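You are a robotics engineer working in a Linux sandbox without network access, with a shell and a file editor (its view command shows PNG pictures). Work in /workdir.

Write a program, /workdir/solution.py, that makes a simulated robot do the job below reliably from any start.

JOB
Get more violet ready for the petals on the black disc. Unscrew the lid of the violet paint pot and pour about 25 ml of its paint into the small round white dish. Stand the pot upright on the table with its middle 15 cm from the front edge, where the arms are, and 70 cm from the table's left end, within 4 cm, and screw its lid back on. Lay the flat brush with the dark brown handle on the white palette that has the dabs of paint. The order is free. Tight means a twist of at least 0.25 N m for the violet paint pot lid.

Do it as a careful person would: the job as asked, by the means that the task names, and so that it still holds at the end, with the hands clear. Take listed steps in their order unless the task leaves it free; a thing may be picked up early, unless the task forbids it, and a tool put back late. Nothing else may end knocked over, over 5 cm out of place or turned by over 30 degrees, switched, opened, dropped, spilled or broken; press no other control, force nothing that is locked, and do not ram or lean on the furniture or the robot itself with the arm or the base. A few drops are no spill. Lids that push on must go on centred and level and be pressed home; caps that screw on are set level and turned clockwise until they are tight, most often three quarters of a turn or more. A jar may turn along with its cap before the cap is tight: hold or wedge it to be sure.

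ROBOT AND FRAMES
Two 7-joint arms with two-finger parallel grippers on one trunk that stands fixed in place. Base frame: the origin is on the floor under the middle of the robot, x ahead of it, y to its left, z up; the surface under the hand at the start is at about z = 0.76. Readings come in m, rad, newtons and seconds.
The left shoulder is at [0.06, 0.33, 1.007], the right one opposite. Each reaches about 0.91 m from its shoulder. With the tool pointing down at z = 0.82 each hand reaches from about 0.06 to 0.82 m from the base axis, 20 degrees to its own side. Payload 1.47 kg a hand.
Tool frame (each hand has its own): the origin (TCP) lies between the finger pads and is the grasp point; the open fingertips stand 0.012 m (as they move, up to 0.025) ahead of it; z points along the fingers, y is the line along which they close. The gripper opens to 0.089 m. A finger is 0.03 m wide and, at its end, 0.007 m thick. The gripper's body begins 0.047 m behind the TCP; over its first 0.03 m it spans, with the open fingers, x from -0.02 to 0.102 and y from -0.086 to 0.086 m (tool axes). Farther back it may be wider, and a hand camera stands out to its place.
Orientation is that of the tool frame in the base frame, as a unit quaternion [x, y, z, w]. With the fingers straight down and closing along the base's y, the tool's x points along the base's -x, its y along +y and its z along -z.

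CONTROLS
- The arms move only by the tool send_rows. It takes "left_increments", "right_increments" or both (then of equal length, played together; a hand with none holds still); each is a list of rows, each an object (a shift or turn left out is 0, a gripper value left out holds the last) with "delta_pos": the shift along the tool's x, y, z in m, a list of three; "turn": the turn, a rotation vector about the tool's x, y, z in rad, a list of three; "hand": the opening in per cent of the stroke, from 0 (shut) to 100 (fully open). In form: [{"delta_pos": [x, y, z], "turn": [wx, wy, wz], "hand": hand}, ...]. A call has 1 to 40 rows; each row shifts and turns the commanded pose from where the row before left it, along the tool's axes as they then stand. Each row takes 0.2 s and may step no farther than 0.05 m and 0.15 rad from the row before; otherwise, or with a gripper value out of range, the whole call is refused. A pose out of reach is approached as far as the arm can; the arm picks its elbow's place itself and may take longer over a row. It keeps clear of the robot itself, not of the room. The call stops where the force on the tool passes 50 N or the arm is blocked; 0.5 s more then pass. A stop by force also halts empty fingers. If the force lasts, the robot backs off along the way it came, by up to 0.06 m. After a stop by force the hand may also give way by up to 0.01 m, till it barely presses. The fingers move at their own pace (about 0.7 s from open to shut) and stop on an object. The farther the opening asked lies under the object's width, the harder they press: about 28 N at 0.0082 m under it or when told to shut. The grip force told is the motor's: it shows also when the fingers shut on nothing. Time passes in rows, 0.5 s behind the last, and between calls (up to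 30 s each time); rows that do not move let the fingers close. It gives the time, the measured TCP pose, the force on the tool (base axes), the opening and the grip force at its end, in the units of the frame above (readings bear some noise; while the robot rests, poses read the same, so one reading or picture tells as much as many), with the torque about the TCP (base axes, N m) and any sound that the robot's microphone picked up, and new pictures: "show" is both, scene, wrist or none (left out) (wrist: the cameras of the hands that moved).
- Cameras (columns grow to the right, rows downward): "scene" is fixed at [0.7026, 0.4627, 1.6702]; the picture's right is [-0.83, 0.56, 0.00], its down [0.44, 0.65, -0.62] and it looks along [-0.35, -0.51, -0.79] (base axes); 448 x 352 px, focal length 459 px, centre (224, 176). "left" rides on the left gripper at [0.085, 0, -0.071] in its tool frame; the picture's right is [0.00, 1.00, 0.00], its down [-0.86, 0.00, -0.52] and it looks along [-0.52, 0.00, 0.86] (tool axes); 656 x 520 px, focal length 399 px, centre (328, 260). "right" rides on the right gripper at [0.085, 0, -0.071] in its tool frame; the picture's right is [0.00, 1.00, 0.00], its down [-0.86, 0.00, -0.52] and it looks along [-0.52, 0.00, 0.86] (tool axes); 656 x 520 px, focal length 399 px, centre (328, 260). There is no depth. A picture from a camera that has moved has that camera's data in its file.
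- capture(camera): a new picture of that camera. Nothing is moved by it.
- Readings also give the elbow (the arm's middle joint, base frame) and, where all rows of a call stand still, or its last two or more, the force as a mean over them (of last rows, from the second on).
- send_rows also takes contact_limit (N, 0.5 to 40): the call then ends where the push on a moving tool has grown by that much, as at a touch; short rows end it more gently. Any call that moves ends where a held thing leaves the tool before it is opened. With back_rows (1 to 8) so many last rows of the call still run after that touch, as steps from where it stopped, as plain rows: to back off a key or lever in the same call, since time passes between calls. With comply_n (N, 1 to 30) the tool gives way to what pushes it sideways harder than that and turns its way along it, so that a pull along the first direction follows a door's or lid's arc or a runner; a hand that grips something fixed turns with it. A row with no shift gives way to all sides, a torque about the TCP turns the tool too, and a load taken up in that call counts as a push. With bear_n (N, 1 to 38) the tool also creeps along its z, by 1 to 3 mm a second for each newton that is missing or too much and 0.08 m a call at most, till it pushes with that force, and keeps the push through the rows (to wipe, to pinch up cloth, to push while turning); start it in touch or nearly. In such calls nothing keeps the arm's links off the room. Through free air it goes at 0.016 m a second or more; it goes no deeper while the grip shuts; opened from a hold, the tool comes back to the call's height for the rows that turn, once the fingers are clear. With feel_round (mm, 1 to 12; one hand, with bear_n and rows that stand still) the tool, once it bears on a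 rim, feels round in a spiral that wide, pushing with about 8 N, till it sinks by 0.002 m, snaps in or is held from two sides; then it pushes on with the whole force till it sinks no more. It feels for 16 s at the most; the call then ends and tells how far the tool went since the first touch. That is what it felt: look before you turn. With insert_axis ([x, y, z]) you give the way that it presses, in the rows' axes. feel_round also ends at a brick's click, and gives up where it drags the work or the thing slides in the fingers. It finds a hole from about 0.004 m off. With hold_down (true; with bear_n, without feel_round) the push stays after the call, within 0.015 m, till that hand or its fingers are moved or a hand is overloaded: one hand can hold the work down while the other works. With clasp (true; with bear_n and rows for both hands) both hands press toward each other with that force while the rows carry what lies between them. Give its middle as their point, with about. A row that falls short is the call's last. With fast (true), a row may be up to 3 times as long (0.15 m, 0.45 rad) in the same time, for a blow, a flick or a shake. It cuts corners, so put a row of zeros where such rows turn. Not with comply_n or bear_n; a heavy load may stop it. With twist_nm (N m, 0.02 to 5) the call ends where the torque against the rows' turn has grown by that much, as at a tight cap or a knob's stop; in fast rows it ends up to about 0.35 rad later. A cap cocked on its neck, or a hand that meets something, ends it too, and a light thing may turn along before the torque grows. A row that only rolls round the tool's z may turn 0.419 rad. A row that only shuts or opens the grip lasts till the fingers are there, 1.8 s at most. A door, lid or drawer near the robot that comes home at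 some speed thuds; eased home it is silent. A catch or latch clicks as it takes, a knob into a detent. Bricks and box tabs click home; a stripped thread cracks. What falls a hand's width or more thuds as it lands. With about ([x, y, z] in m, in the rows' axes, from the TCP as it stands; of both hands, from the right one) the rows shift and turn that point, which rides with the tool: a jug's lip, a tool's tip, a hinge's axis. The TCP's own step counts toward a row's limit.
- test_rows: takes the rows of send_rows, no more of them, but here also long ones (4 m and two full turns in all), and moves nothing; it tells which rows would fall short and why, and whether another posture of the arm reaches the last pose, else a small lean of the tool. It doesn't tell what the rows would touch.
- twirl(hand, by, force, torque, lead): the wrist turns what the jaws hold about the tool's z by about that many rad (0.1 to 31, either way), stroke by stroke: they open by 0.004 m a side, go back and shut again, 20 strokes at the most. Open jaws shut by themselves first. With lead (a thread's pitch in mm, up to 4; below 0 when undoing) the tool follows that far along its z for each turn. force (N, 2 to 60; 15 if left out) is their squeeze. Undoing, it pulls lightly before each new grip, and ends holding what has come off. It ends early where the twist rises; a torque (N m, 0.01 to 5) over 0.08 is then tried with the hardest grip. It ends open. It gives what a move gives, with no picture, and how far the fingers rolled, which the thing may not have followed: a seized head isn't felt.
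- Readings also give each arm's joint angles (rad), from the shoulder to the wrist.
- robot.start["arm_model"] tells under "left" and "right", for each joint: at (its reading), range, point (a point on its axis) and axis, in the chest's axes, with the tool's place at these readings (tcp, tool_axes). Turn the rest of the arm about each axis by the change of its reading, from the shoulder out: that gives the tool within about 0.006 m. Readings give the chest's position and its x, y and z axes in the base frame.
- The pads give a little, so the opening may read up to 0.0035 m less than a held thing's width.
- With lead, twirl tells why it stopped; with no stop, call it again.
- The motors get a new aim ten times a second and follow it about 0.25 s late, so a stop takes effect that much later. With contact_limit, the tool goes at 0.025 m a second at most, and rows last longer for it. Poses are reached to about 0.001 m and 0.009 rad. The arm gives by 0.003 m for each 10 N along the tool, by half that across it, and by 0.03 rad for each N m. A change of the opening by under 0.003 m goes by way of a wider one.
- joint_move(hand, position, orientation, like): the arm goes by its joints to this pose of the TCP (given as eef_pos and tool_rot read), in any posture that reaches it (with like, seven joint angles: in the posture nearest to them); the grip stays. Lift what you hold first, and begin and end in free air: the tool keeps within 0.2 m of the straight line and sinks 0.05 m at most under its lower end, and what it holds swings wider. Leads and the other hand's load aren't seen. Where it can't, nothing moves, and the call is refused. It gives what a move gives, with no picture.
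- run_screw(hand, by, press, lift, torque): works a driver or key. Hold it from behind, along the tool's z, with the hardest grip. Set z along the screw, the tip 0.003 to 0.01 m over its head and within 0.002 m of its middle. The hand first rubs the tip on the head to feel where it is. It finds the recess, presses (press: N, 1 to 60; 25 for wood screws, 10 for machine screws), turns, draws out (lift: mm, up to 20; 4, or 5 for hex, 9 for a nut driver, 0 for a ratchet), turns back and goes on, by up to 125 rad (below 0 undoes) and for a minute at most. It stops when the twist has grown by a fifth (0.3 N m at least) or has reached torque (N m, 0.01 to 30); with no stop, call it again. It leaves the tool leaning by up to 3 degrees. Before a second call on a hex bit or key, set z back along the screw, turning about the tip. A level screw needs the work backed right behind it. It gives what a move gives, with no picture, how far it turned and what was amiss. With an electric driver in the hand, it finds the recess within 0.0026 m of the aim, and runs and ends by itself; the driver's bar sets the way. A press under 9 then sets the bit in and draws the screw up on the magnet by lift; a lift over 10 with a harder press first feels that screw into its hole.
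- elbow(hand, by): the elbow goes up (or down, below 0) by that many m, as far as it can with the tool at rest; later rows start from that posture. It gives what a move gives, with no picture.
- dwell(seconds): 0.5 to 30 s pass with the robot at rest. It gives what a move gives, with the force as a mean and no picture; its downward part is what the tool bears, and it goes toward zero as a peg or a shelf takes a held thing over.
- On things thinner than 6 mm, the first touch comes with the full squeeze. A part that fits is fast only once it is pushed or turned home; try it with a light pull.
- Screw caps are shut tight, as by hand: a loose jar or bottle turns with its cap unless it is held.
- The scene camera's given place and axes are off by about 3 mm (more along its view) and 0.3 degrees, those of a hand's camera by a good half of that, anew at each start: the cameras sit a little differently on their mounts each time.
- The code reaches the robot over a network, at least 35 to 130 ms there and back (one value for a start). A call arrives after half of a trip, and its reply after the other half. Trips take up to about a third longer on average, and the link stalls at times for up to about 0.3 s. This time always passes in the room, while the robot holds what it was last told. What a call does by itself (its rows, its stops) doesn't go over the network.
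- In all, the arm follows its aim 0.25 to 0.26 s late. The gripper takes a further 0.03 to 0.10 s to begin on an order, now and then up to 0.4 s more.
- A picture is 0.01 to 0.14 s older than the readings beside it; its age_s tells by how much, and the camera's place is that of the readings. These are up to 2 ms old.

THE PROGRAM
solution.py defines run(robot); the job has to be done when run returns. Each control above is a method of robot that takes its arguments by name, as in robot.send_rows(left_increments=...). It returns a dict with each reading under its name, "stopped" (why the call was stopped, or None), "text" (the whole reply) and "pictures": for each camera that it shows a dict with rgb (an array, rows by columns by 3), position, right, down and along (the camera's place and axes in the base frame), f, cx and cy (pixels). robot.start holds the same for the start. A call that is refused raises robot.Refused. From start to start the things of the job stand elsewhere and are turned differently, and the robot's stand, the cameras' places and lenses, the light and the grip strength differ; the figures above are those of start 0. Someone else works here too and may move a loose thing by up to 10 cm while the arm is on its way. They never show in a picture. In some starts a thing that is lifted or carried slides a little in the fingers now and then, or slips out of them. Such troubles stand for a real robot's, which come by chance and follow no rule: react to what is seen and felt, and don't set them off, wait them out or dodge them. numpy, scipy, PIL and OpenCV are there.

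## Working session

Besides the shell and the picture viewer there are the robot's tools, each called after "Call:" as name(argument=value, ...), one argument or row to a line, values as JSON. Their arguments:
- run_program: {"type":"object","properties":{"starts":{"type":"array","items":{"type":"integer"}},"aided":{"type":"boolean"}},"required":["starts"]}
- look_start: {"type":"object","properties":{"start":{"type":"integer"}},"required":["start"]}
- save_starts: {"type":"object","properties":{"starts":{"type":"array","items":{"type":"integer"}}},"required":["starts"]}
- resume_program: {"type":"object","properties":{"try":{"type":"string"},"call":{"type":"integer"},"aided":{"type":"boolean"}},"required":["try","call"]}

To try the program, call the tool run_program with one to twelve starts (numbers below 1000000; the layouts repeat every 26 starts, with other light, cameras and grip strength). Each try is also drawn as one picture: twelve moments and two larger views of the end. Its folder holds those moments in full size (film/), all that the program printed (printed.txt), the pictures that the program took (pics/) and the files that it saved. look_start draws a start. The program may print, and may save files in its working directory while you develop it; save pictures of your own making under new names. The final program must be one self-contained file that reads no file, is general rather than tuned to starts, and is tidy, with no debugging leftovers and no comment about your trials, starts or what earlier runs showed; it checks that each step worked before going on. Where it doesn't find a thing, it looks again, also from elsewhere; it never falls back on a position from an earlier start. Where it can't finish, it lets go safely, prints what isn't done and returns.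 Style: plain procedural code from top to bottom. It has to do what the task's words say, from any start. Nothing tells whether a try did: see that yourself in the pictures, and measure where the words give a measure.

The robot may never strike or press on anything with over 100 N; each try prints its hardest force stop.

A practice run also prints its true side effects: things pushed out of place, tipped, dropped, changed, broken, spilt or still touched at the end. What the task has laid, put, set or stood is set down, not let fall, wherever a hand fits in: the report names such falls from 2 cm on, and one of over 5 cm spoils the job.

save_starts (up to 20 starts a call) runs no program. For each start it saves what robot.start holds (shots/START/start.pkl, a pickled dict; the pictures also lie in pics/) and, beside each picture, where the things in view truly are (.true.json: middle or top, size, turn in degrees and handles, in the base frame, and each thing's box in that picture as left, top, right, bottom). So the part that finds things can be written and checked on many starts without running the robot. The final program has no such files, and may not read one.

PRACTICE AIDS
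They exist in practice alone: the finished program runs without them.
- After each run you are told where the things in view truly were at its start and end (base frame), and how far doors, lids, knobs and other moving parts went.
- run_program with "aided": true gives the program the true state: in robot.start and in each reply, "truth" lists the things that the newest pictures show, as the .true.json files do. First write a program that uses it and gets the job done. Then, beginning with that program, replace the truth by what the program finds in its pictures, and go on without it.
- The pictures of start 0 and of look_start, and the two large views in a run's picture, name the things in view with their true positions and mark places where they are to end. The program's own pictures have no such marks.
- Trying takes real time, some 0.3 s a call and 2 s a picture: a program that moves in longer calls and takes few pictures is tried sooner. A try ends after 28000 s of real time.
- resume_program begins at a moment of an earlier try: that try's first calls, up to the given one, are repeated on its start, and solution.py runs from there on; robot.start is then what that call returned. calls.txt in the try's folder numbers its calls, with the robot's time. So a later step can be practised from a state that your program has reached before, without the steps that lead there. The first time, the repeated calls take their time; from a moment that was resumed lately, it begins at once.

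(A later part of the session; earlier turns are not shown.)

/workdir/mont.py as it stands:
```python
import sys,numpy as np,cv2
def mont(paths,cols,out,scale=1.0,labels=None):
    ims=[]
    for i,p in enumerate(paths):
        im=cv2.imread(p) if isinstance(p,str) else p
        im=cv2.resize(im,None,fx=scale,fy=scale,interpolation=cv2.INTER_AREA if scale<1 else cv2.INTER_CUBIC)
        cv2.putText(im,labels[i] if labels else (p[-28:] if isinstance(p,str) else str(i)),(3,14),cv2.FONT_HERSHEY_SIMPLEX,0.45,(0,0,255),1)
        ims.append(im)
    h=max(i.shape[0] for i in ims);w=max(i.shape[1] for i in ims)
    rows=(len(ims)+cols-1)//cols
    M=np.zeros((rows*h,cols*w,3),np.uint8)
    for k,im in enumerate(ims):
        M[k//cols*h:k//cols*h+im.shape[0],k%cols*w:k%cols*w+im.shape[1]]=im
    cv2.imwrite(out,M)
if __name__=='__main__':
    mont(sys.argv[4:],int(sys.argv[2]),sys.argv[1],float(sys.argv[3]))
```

View /workdir/v/a.png

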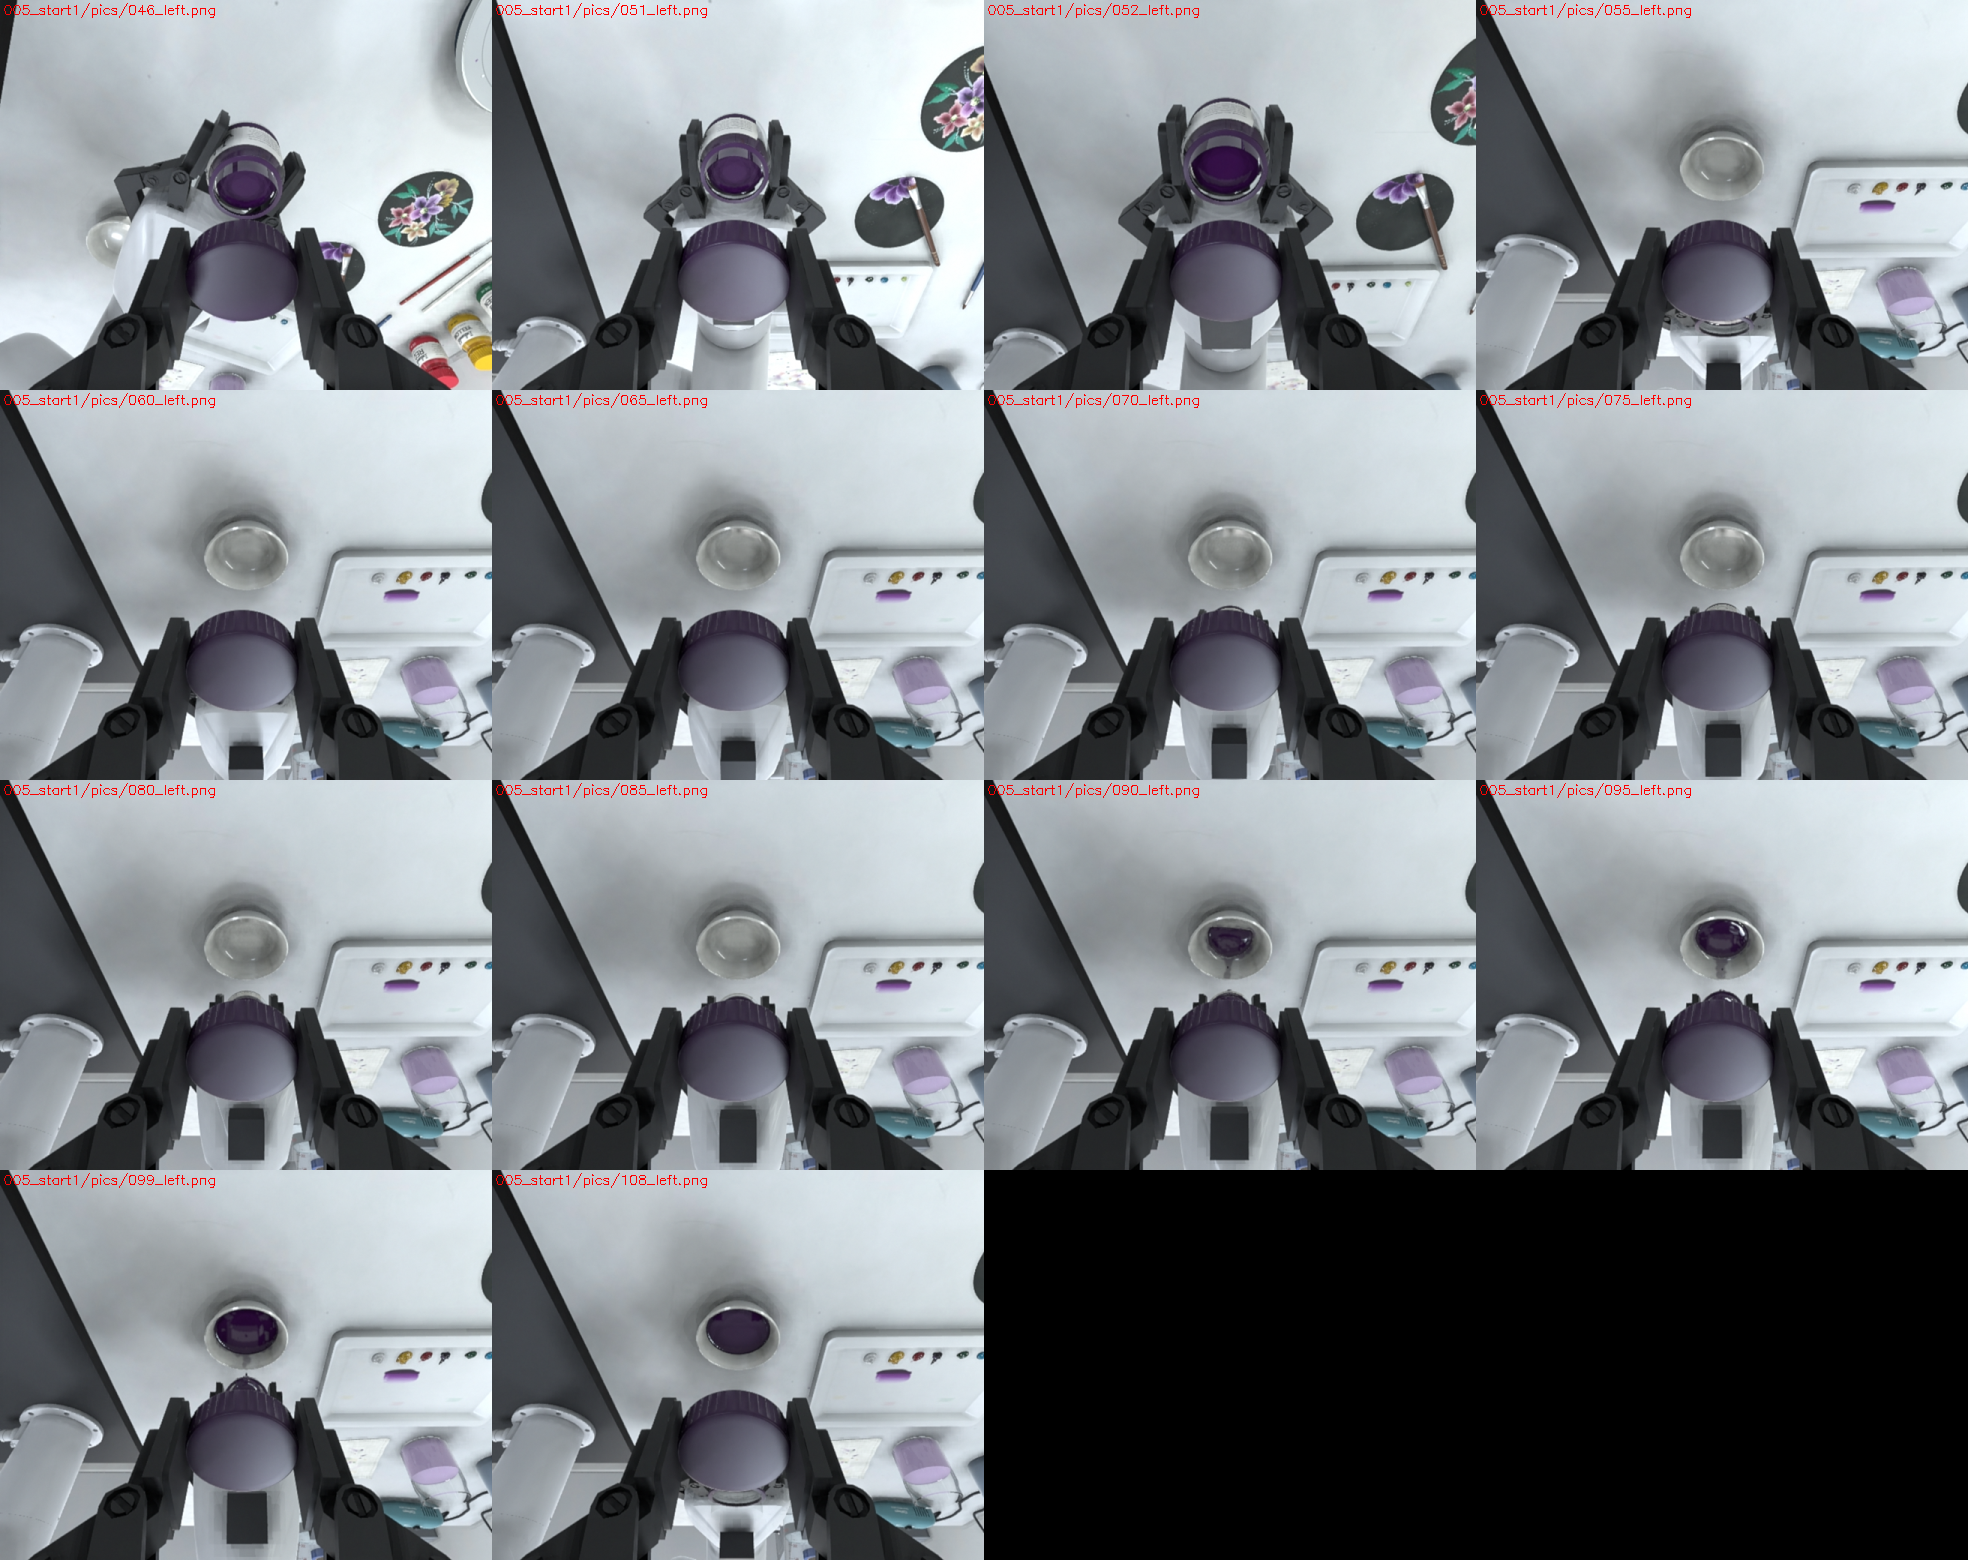

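```bash
cd /workdir; ls -l --time-style=full-iso runs/005_start1/pics/*.png | awk '{print $7,$9}' | head -40 | cut -c1-8,19-; python3 - <<'E'
import cv2
from mont import mont
d='runs/005_start1/pics/'
ims=[cv2.resize(cv2.imread(d+n+'_left.png')[150:320,240:420],None,fx=2.7,fy=2.7,interpolation=cv2.INTER_CUBIC) for n in ['085','087','090','092','095','097','099','108']]
ims+=[cv2.resize(cv2.imread(d+n+'_right.png'),None,fx=.74,fy=.74) for n in ['066','086','096','109']]
ims+=[cv2.resize(cv2.imread(d+n+'_left.png')[110:310,220:420],None,fx=2.3,fy=2.3,interpolation=cv2.INTER_CUBIC) for n in ['046','051','052']]
ims+=[cv2.resize(cv2.imread('runs/004_start1/pics/032_right.png')[160:360,215:415],None,fx=2.3,fy=2.3,interpolation=cv2.INTER_CUBIC)]
mont(ims,4,'v/a.png')
E
```

```text
00:00:00 runs/005_start1/pics/044_scene.png
00:00:00 runs/005_start1/pics/046_left.png
00:00:00 runs/005_start1/pics/051_left.png
00:00:00 runs/005_start1/pics/052_left.png
00:00:00 runs/005_start1/pics/055_left.png
00:00:00 runs/005_start1/pics/056_right.png
00:00:00 runs/005_start1/pics/057_left.png
00:00:00 runs/005_start1/pics/060_left.png
00:00:00 runs/005_start1/pics/061_right.png
00:00:00 runs/005_start1/pics/062_left.png
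00:00:00 runs/005_start1/pics/065_left.png
00:00:00 runs/005_start1/pics/066_right.png
00:00:00 runs/005_start1/pics/067_left.png
00:00:00 runs/005_start1/pics/070_left.png
00:00:00 runs/005_start1/pics/071_right.png
00:00:00 runs/005_start1/pics/072_left.png
00:00:00 runs/005_start1/pics/075_left.png
00:00:00 runs/005_start1/pics/076_right.png
00:00:00 runs/005_start1/pics/077_left.png
00:00:00 runs/005_start1/pics/080_left.png
00:00:00 runs/005_start1/pics/081_right.png
00:00:00 runs/005_start1/pics/082_left.png
00:00:00 runs/005_start1/pics/085_left.png
00:00:00 runs/005_start1/pics/086_right.png
00:00:00 runs/005_start1/pics/087_left.png
00:00:00 runs/005_start1/pics/090_left.png
00:00:00 runs/005_start1/pics/091_right.png
00:00:00 runs/005_start1/pics/092_left.png
00:00:00 runs/005_start1/pics/095_left.png
00:00:00 runs/005_start1/pics/096_right.png
00:00:00 runs/005_start1/pics/097_left.png
00:00:00 runs/005_start1/pics/099_left.png
00:00:00 runs/005_start1/pics/108_left.png
00:00:00 runs/005_start1/pics/109_right.png
00:00:00 runs/005_start1/pics/110_scene.png
```

View /workdir/v/a.png

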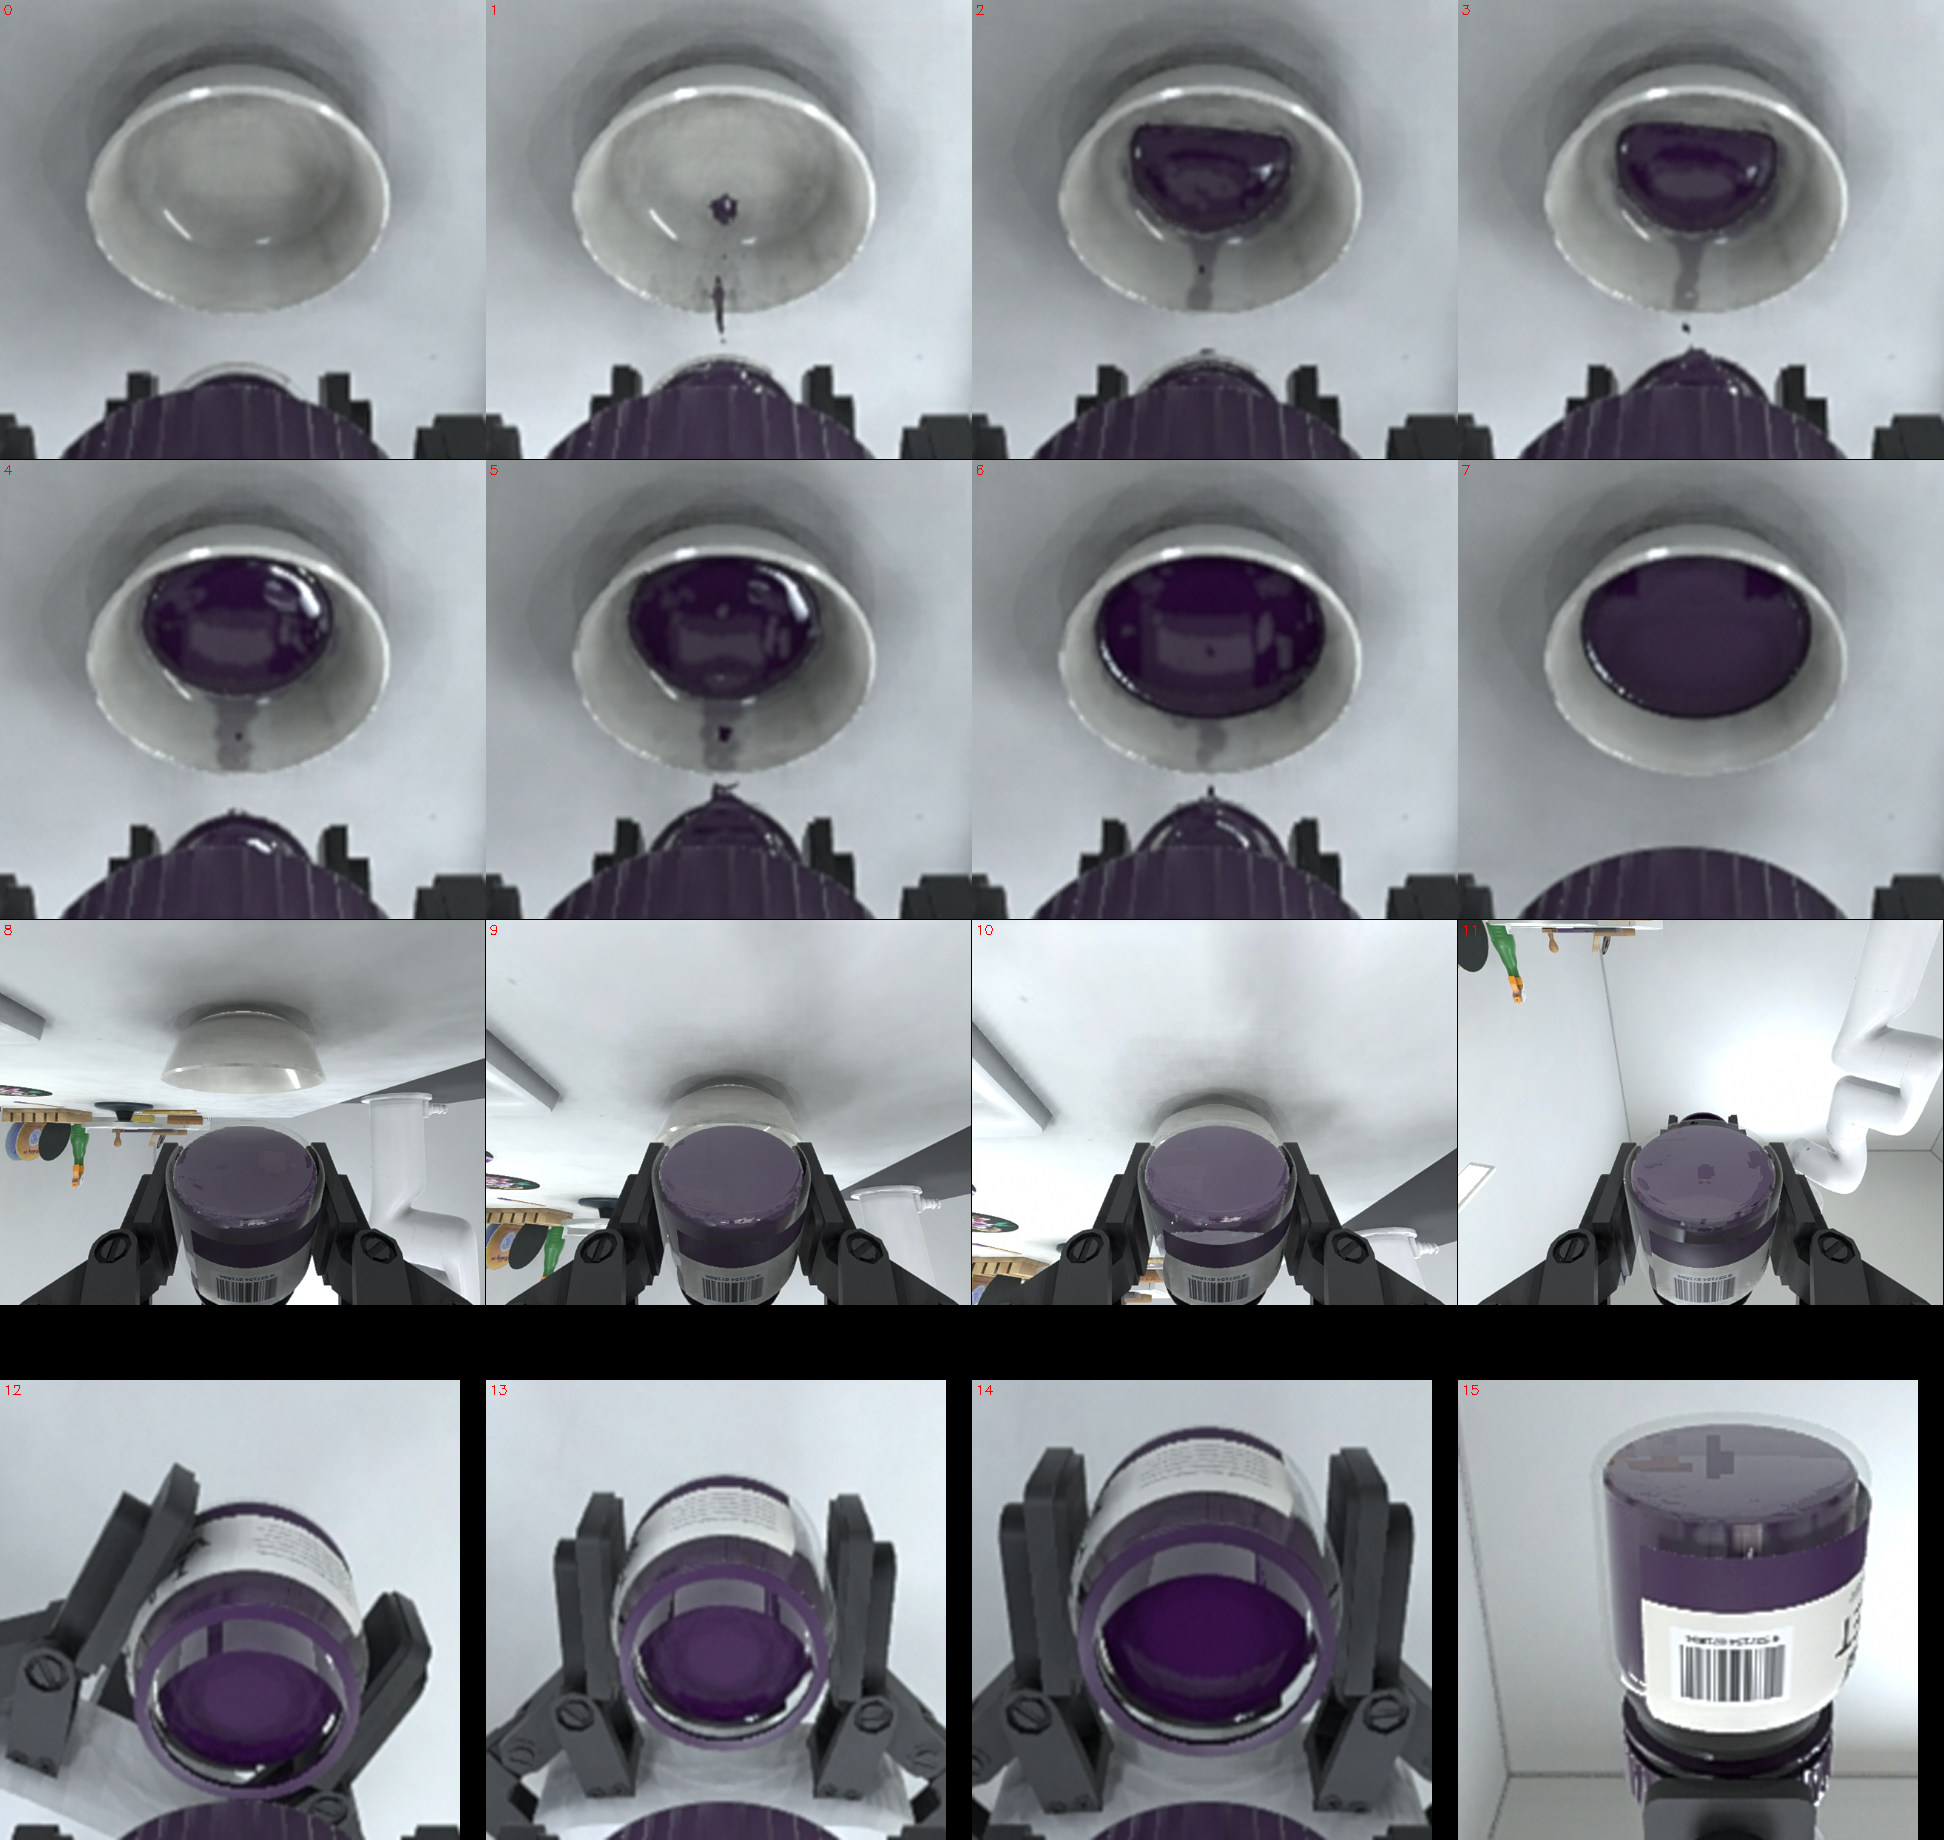

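```bash
cd /workdir; cat > lib1.py <<'E'
import numpy as np, cv2, time, json
from scipy.spatial.transform import Rotation as Rot
T0=time.time()
def rot(v): return Rot.from_rotvec(v).as_matrix()
def tool(az,pitch=90):
    az,pitch=np.radians([az,pitch])
    z=np.array([np.cos(az)*np.cos(pitch),np.sin(az)*np.cos(pitch),-np.sin(pitch)])
    y=np.array([-np.sin(az),np.cos(az),0.0])
    return np.column_stack([np.cross(y,z),y,z])
S={}
TR={}
def upd(r):
    if 'left_eef_pos' in r: S['r']=r
    for t in r.get('truth',[]): TR[t['name']]=t
    return r
def pose(h):
    r=S['r']
    return np.array(r[h+'_eef_pos'],float),Rot.from_quat(r[h+'_tool_rot']).as_matrix()
def rows_through(poses,hand=None):
    rows=[]
    for (p0,R0),(p1,R1) in zip(poses,poses[1:]):
        d={'delta_pos':(R0.T@(p1-p0)).tolist(),'turn':Rot.from_matrix(R0.T@R1).as_rotvec().tolist()}
        if hand is not None: d['hand']=hand
        rows.append(d)
    return rows
def count(h,p1,R1,step,ang):
    p0,R0=pose(h)
    a=np.linalg.norm(Rot.from_matrix(R0.T@R1).as_rotvec())
    return int(max(1,np.ceil(1.5*np.linalg.norm(p1-p0)/step),np.ceil(1.5*a/ang)))
def path(h,p1,R1,n):
    p0,R0=pose(h); w=Rot.from_matrix(R0.T@R1).as_rotvec()
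    s=np.linspace(0,1,n+1); s=s*s*(3-2*s)
    return [(p0+k*(p1-p0),R0@rot(k*w)) for k in s]
def log(tag,h,p1=None,R1=None):
    r=S['r'];p,R=pose(h)
    e='' if p1 is None else f"err {np.round((p-p1)*1000,1)} {np.round(np.degrees(Rot.from_matrix(R@R1.T).as_rotvec()),1)}"
    print(f"[{r['t']:.1f}|{time.time()-T0:.0f}]",tag,h,np.round(p,4),e,r['stopped'],'q',r[h+'_joint angles'],'F',r[h+'_wrist_force'],r.get(h+'_mean force',''),'w',r[h+'_gripper_width'],r[h+'_finger_force'])
    for l in r['text'].split('\n'):
        if not any(l.startswith(k) for k in ('t:','left_','right_','chest','left joints','right joints')): print('     >>',l)
def moves(robot,goals,step=0.048,ang=0.145,hand=None,show='none',still=1,**kw):
    goals={h:(np.array(p,float),R if R is not None else pose(h)[1]) for h,(p,R) in goals.items()}
    n=max(count(h,*g,step,ang) for h,g in goals.items())
    rows={h:rows_through(path(h,*g,n),hand)+[{}]*still for h,g in goals.items()}
    for i in range(0,n+still,40):
        r=upd(robot.send_rows(**{h+'_increments':rows[h][i:i+40] for h in rows},show=show if i+40>=n+still else 'none',**kw))
        if r['stopped']: break
    for h,g in goals.items(): log('move',h,*g)
    return r
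def move(robot,h,p,R=None,**kw): return moves(robot,{h:(p,R)},**kw)
def grip(robot,h,v,n=1):
    r=upd(robot.send_rows(**{h+'_increments':[{'hand':v}]*n})); log(f'grip {v}',h); return r
def roll(robot,h,a,**kw):
    n=int(np.ceil(abs(a)/0.4))
    r=upd(robot.send_rows(**{h+'_increments':[{'turn':[0,0,a/n]}]*n+[{}]},**kw)); log(f'roll {a:.2f}',h); return r
def show_truth(r,*keys):
    for t in r.get('truth',[]):
        if t['name'] in keys: print('   T',t['name'],t['centre'],t['yaw'],t['tilt'],t['foot_top_z'])
POT='violet paint pot';LID='violet paint pot lid';DISH='mixing dish';BRUSH='brown flat brush';PAL='paint palette'
def cap(robot,*cams):
    for c in cams:
        r=upd(robot.capture(camera=c))
    show_truth(r,POT,LID,DISH,BRUSH,PAL)
    return r
E
cat > exp.py <<'E'
def run(robot):
    upd(robot.start)
    show_truth(robot.start,POT,LID,DISH,BRUSH,PAL)
    r=moves(robot,{'left':([0.33,0.62,1.15],tool(80,100)),'right':([0.34,-0.15,1.15],tool(0,108))},show='wrist')
    r=moves(robot,{'left':([0.34,0.20,1.15],tool(0,108)),'right':([0.58,-0.16,1.10],tool(0,100))},show='wrist')
    show_truth(r,POT,LID,DISH,BRUSH,PAL)
    # pot
    P=np.array(TR[POT]['centre'])
    r=move(robot,'left',[P[0],P[1],0.92],tool(0),show='wrist'); show_truth(r,POT)
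    P=np.array(TR[POT]['centre'])
    r=move(robot,'left',[P[0],P[1],0.875],tool(0),show='wrist'); show_truth(r,POT)
    P=np.array(TR[POT]['centre'])
    move(robot,'left',[P[0],P[1],0.840],tool(0),hand=75,step=0.02)
    grip(robot,'left',0)
    r=move(robot,'left',[P[0],P[1],0.955],tool(0),step=0.025,show='wrist'); show_truth(r,POT)
    G=np.array(TR['craft table']['top'])+[-0.23,0.08,0]
    r=move(robot,'left',[G[0]+0.05,G[1]+0.15,0.955],tool(0),step=0.025)
    r=move(robot,'left',[G[0],G[1],0.955],tool(0),step=0.025,show='wrist'); show_truth(r,POT)
    move(robot,'left',[G[0],G[1],0.86],tool(0),step=0.025)
    move(robot,'left',[G[0],G[1],0.832],tool(0),step=0.004,contact_limit=3)
    grip(robot,'left',80)
    r=move(robot,'left',[G[0],G[1]+0.0,0.95],tool(0),show='wrist'); show_truth(r,POT)
    move(robot,'left',[0.36,0.3,1.1],tool(0))
    # brush
    def bp():
        b=TR[BRUSH]; c=np.array(b['centre']); az=(b['yaw']+90+45)%180-90-45
        rad=c[:2]-[0.06,-0.33]; d=np.linalg.norm(rad); rad/=d
        lean=np.arcsin(np.clip((d-0.70)/0.26,0,0.4))
        R=rot(np.array([rad[1],-rad[0],0])*lean)@tool(az)
        tip=np.array([c[0],c[1],0.7625+0.017*np.sin(lean)])
        return tip-0.0245*R[:,2],R
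    p,R=bp()
    r=move(robot,'right',p-0.12*R[:,2],R,show='wrist',hand=60); show_truth(r,BRUSH)
    p,R=bp()
    r=move(robot,'right',p-0.04*R[:,2],R,show='wrist',hand=26); show_truth(r,BRUSH)
    p,R=bp()
    move(robot,'right',p,R,step=0.01,contact_limit=4)
    grip(robot,'right',0)
    r=move(robot,'right',p-0.05*R[:,2],R,step=0.02,show='wrist'); show_truth(r,BRUSH,PAL)
    c=np.array(TR[PAL]['centre']); az=(TR[PAL]['yaw']+90+70)%180-70
    az2=np.degrees(np.arctan2(-R[1,0],-R[0,0]))
    R2=rot([0,0,np.radians(az-az2)])@R
    r=move(robot,'right',[c[0],c[1],0.84],R2,step=0.03,show='wrist'); show_truth(r,BRUSH,PAL)
    move(robot,'right',[c[0],c[1],0.805],R2,step=0.02)
    move(robot,'right',[c[0],c[1],0.78],R2,step=0.004,contact_limit=2.5)
    grip(robot,'right',30)
    r=move(robot,'right',[c[0],c[1],0.95],R2,show='wrist',hand=30); show_truth(r,BRUSH,PAL)
E
cat lib1.py exp.py > solution.py
```

```text
(no output)
```

Call:
run_program(
  starts=[0,2,3,4,5,6,7,8,9,10,11,12],
  aided=true,
)

```text
start 0: the program ran to its end; ended at 49 s after 24 calls; force stops 0; side effects: none; picture: runs/006_start0/film.png
truly, at the start (base frame, m): violet paint pot middle [0.42, 0.25, 0.795], turned -90.0 degrees; mixing dish middle [0.349, -0.11, 0.774], turned 146.0 degrees; craft table top [0.588, 0.05, 0.76], turned -90.0 degrees; brown flat brush middle [0.69, 0.008, 0.765], turned 121.0 degrees; paint palette middle [0.594, -0.147, 0.765], turned -89.0 degrees; violet paint pot lid middle [0.42, 0.25, 0.827], turned -90.0 degrees; half-painted disc middle [0.646, 0.031, 0.761], turned 12.0 degrees
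truly, at the end (base frame, m): violet paint pot middle [0.358, 0.13, 0.795], turned -90.0 degrees; mixing dish middle [0.349, -0.11, 0.774], turned 146.0 degrees; craft table top [0.588, 0.05, 0.76], turned -90.0 degrees; brown flat brush middle [0.592, -0.145, 0.766], turned -179.0 degrees; paint palette middle [0.594, -0.147, 0.765], turned -89.0 degrees; brown flat brush bristles middle [0.506, -0.147, 0.767], turned to 0.2 degrees (shut 0.0, open 65.0); rinse jar middle [0.67, -0.315, 0.805], turned -90.0 degrees; half-painted disc middle [0.646, 0.031, 0.761], turned 12.0 degrees; blue round brush bristles middle [0.809, -0.154, 0.764], turned to 0.3 degrees (shut 0.0, open 65.0); blue round brush middle [0.805, -0.069, 0.764], turned -87.0 degrees; paint rag middle [0.537, -0.366, 0.761], its own corners [[0.456, -0.299, 0.761], [0.475, -0.446, 0.763], [0.617, -0.432, 0.767], [0.604, -0.286, 0.762]], 100% lying open; violet paint pot lid middle [0.358, 0.13, 0.827], turned -90.0 degrees; blue paint pot lid middle [0.891, -0.09, 0.827], turned -100.0 degrees; blue paint pot middle [0.891, -0.09, 0.795], turned -100.0 degrees; black paint pot lid middle [0.915, -0.165, 0.827], turned -93.0 degrees; brush pot middle [0.83, -0.37, 0.807], turned -90.0 degrees
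truly, parts that move: blue round brush bristles turns from 0 (shut) to 65 (open) degrees: 0.3 at the start, 0.3 to 0.3 on the way, 0.3 at the end; brown flat brush bristles turns from 0 (shut) to 65 (open) degrees: 0.2 at the start, 0.2 to 0.2 on the way, 0.2 at the end; turntable plate turns from 0 (shut) to 360 (open) degrees: -0 at the start, -0 to -0 on the way, -0 at the end; yellow wide brush bristles turns from 0 (shut) to 65 (open) degrees: 0.3 at the start, 0.3 to 0.3 on the way, 0.3 at the end
 0.1 -0.3 -0.1] None q [0.663, 0.937, -0.372, 0.867, 0.309, 1.319, -1.735] F [0.9, 0.3, 0.2]  w 0.053 0.1
   T brown flat brush [0.69, 0.008, 0.765] 121.0 0 [0.76, 0.77]
[34.6|66] move right [0.687  0.0071 0.8273] err [ 0.3  0.9 -0.6] [ 0.   0.3 -0.1] None q [0.684, 1.04, -0.398, 0.922, 0.372, 1.183, -1.763] F [0.2, 0.1, -0.6]  w 0.0228 0.0
   T brown flat brush [0.69, 0.008, 0.765] 121.0 0 [0.76, 0.77]
[37.1|69] move right [0.6895 0.0061 0.788 ] err [ 0.7 -1.2  0.1] [-0.2 -0.1  0.4] None q [0.679, 1.091, -0.38, 0.942, 0.37, 1.108, -1.775] F [0.5, -0.1, 0.7]  w 0.0228 0.2
[38.3|71] grip 0 right [0.6897 0.0063 0.7889]  None q [0.679, 1.089, -0.379, 0.944, 0.37, 1.107, -1.775] F [0.4, -0.4, -0.8] [0.16, -0.08, 0.03] w 0.0087 28.0
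[39.9|75] move right [0.6862 0.0045 0.8378] err [-0.  -1.5 -0.1] [ 0.1  0.3 -0.1] None q [0.675, 1.012, -0.379, 0.935, 0.349, 1.19, -1.759] F [0.4, -1.0, 0.4]  w 0.0087 27.8
   T brown flat brush [0.686, 0.007, 0.814] 121.0 1 [0.809, 0.82]
   T paint palette [0.594, -0.147, 0.765] -89.0 0 [0.76, 0.771]
[42.9|80] move right [ 0.593  -0.1449  0.8394] err [-1.   2.1 -0.6] [ 0.3 -0.1 -0.2] None q [0.534, 0.454, -0.244, 1.84, 0.218, 0.85, -2.983] F [0.3, 0.6, -0.6]  w 0.0087 28.4
   T brown flat brush [0.591, -0.143, 0.816] -179.0 1 [0.811, 0.821]
   T paint palette [0.594, -0.147, 0.765] -89.0 0 [0.76, 0.771]
[44.3|83] move right [ 0.5935 -0.1471  0.8038] err [-0.5 -0.1 -1.2] [-0.2 -0.3 -0.2] None q [0.553, 0.518, -0.264, 1.859, 0.258, 0.771, -3.016] F [-1.0, -0.4, 1.0]  w 0.0087 27.6
[46.4|86] move right [ 0.5937 -0.1468  0.7895] err [-0.3  0.2  9.5] [0.  0.  0.1] stopped in row 7 (right hand): the force on the tool changed by as much as was asked; the commanded pose now lies on the row's line, as far along as the tool got q [0.51, 0.543, -0.215, 1.857, 0.243, 0.747, -3.014] F [-0.4, 0.5, -0.1]  w 0.0087 28.1
     >> stopped in row 7 (right hand): the force on the tool changed by as much as was asked; the commanded pose now lies on the row's line, as far along as the tool got
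[47.4|87] grip 30 right [ 0.5937 -0.1468  0.7895]  None q [0.51, 0.545, -0.215, 1.855, 0.243, 0.747, -3.014] F [-0.5, -0.4, 0.1] [0.03, -0.02, 0.19] w 0.0265 0.0
[49.4|91] move right [ 0.5961 -0.1472  0.9517] err [ 2.1 -0.2  1.7] [0.  0.  0.1] None q [0.497, 0.326, -0.218, 1.679, 0.138, 1.129, -2.93] F [0.6, -0.9, 0.8]  w 0.0265 0.0
   T brown flat brush [0.592, -0.145, 0.766] -179.0 0 [0.761, 0.771]
   T paint palette [0.594, -0.147, 0.765] -89.0 0 [0.76, 0.771]

start 2: the program ran to its end; ended at 49 s after 24 calls; force stops 0; side effects: none; picture: runs/006_start2/film.png
truly, at the start (base frame, m): violet paint pot middle [0.47, 0.15, 0.795], turned -90.0 degrees; mixing dish middle [0.366, -0.247, 0.774], turned 70.0 degrees; craft table top [0.638, -0.05, 0.76], turned -90.0 degrees; brown flat brush middle [0.74, -0.092, 0.765], turned 121.0 degrees; paint palette middle [0.644, -0.247, 0.765], turned -89.0 degrees; violet paint pot lid middle [0.47, 0.15, 0.827], turned -90.0 degrees; turntable plate middle [0.65, 0.28, 0.801], turned to -0.0 degrees (shut 0.0, open 360.0); painting turntable middle [0.65, 0.28, 0.776], turned -90.0 degrees; yellow wide brush middle [0.61, 0.409, 0.765], turned 3.0 degrees; bouquet disc middle [0.74, 0.085, 0.761], turned -90.0 degrees; brown flat brush bristles middle [0.695, -0.018, 0.766], turned to 0.2 degrees (shut 0.0, open 65.0); paint rag middle [0.587, -0.466, 0.761], its own corners [[0.506, -0.399, 0.761], [0.525, -0.546, 0.763], [0.667, -0.532, 0.767], [0.654, -0.386, 0.762]], 100% lying open; half-painted disc middle [0.696, -0.069, 0.761], turned 12.0 degrees; yellow wide brush bristles middle [0.703, 0.414, 0.766], turned to 0.3 degrees (shut 0.0, open 65.0)
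truly, at the end (base frame, m): violet paint pot middle [0.407, 0.03, 0.795], turned -90.0 degrees; mixing dish middle [0.366, -0.247, 0.774], turned 70.0 degrees; craft table top [0.638, -0.05, 0.76], turned -90.0 degrees; brown flat brush middle [0.647, -0.245, 0.766], turned -179.0 degrees; paint palette middle [0.644, -0.247, 0.765], turned -89.0 degrees; brown flat brush bristles middle [0.561, -0.246, 0.767], turned to 0.2 degrees (shut 0.0, open 65.0); rinse jar middle [0.72, -0.415, 0.805], turned -90.0 degrees; half-painted disc middle [0.696, -0.069, 0.76], turned 12.0 degrees; blue round brush bristles middle [0.859, -0.254, 0.764], turned to 0.3 degrees (shut 0.0, open 65.0); blue round brush middle [0.855, -0.169, 0.764], turned -87.0 degrees; paint rag middle [0.587, -0.466, 0.761], its own corners [[0.506, -0.399, 0.761], [0.525, -0.546, 0.763], [0.667, -0.532, 0.767], [0.654, -0.386, 0.762]], 100% lying open; blue paint pot lid middle [0.941, -0.19, 0.827], turned -100.0 degrees; blue paint pot middle [0.941, -0.19, 0.795], turned -100.0 degrees; black paint pot lid middle [0.965, -0.265, 0.827], turned -93.0 degrees; red paint pot lid middle [0.953, -0.115, 0.827], turned -77.0 degrees; brush pot middle [0.88, -0.47, 0.807], turned -90.0 degrees
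truly, parts that move: turntable plate turns from 0 (shut) to 360 (open) degrees: -0 at the start, -0 to -0 on the way, -0 at the end; brown flat brush bristles turns from 0 (shut) to 65 (open) degrees: 0.2 at the start, 0.2 to 0.2 on the way, 0.2 at the end; yellow wide brush bristles turns from 0 (shut) to 65 (open) degrees: 0.3 at the start, 0.3 to 0.3 on the way, 0.3 at the end; lamp head turns from -20 (shut) to 50 (open) degrees: 14 at the start, 14 to 14 on the way, 14 at the end; blue round brush bristles turns from 0 (shut) to 65 (open) degrees: 0.3 at the start, 0.3 to 0.3 on the way, 0.3 at the end
 1.047, -0.86, 0.859, 0.738, 1.393, -2.032] F [-0.2, -0.3, -0.4]  w 0.0526 0.1
   T brown flat brush [0.74, -0.092, 0.765] 121.0 0 [0.76, 0.77]
[34.7|58] move right [ 0.7357 -0.0944  0.8273] err [ 0.5 -0.7 -0.8] [ 0.2  0.  -0.1] None q [0.71, 1.152, -0.848, 0.922, 0.808, 1.26, -2.07] F [-0.1, 0.3, -0.3]  w 0.0227 0.1
   T brown flat brush [0.74, -0.092, 0.765] 121.0 0 [0.76, 0.77]
[37.2|60] move right [ 0.7373 -0.0924  0.7889] err [-0.9  0.2  0.6] [ 0.2  0.  -0.1] None q [0.702, 1.204, -0.813, 0.925, 0.817, 1.196, -2.072] F [-0.5, 0.1, -0.2]  w 0.0227 0.0
[38.1|62] grip 0 right [ 0.7373 -0.0924  0.7888]  None q [0.695, 1.211, -0.813, 0.904, 0.81, 1.21, -2.061] F [-0.3, -0.4, -0.6] [-0.07, -0.16, 0.04] w 0.0088 28.3
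[39.7|65] move right [ 0.7348 -0.094   0.8388] err [ 0.3 -0.1  0.7] [ 0.2  0.  -0.1] None q [0.703, 1.122, -0.822, 0.923, 0.771, 1.265, -2.058] F [-0.1, -0.1, -0.7]  w 0.0088 28.1
   T brown flat brush [0.737, -0.094, 0.815] 121.0 1 [0.81, 0.821]
   T paint palette [0.644, -0.247, 0.765] -89.0 0 [0.76, 0.771]
[42.7|71] move right [ 0.6443 -0.2471  0.8397] err [ 0.3 -0.1 -0.3] [-0.2 -0.2  0.3] None q [0.016, 0.522, 0.12, 1.721, 0.016, 0.876, -3.056] F [0.2, -0.1, 0.4]  w 0.0088 27.9
   T brown flat brush [0.646, -0.245, 0.816] -179.0 0 [0.811, 0.821]
   T paint palette [0.644, -0.247, 0.765] -89.0 0 [0.76, 0.771]
[44.0|73] move right [ 0.6441 -0.2469  0.8037] err [ 0.1  0.1 -1.3] [-0.2 -0.2  0.3] None q [-0.035, 0.585, 0.18, 1.742, -0.037, 0.798, -3.026] F [-0.5, 0.0, 0.2]  w 0.0084 28.2
[46.1|76] move right [ 0.6453 -0.2471  0.79  ] err [ 1.3 -0.1 10. ] [ 0.2  0.1 -0.2] stopped in row 7 (right hand): the force on the tool changed by as much as was asked; the commanded pose now lies on the row's line, as far along as the tool got q [-0.084, 0.62, 0.232, 1.737, -0.079, 0.777, -2.995] F [-0.2, 0.4, 0.9]  w 0.0084 27.8
     >> stopped in row 7 (right hand): the force on the tool changed by as much as was asked; the commanded pose now lies on the row's line, as far along as the tool got
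[47.0|77] grip 30 right [ 0.6449 -0.247   0.7898]  None q [-0.084, 0.62, 0.232, 1.738, -0.079, 0.777, -2.995] F [-1.4, 0.0, 0.1] [0.16, 0.28, 0.14] w 0.0265 0.1
[49.0|80] move right [ 0.6427 -0.2476  0.9497] err [-1.3 -0.6 -0.3] [ 0.2  0.1 -0.2] None q [-0.12, 0.408, 0.284, 1.578, -0.037, 1.145, -3.002] F [-0.6, 0.3, -0.2]  w 0.0265 0.1
   T brown flat brush [0.647, -0.245, 0.766] -179.0 0 [0.761, 0.771]
   T paint palette [0.644, -0.247, 0.765] -89.0 0 [0.76, 0.771]

start 3: the program ran to its end; ended at 49 s after 24 calls; force stops 0; side effects: none; picture: runs/006_start3/film.png
truly, at the start (base frame, m): violet paint pot middle [0.42, 0.15, 0.795], turned -90.0 degrees; mixing dish middle [0.276, -0.138, 0.774], turned 134.0 degrees; craft table top [0.588, -0.05, 0.76], turned -90.0 degrees; brown flat brush middle [0.69, -0.092, 0.765], turned 121.0 degrees; paint palette middle [0.594, -0.247, 0.765], turned -89.0 degrees; violet paint pot lid middle [0.42, 0.15, 0.827], turned -90.0 degrees; half-painted disc middle [0.646, -0.069, 0.761], turned 12.0 degrees; brown flat brush bristles middle [0.645, -0.018, 0.766], turned to 0.2 degrees (shut 0.0, open 65.0); paint rag middle [0.537, -0.466, 0.761], its own corners [[0.456, -0.399, 0.761], [0.475, -0.546, 0.763], [0.617, -0.532, 0.767], [0.604, -0.386, 0.762]], 100% lying open; turntable plate middle [0.6, 0.28, 0.801], turned to -0.0 degrees (shut 0.0, open 360.0); rinse jar middle [0.67, -0.415, 0.805], turned -90.0 degrees; painting turntable middle [0.6, 0.28, 0.776], turned -90.0 degrees
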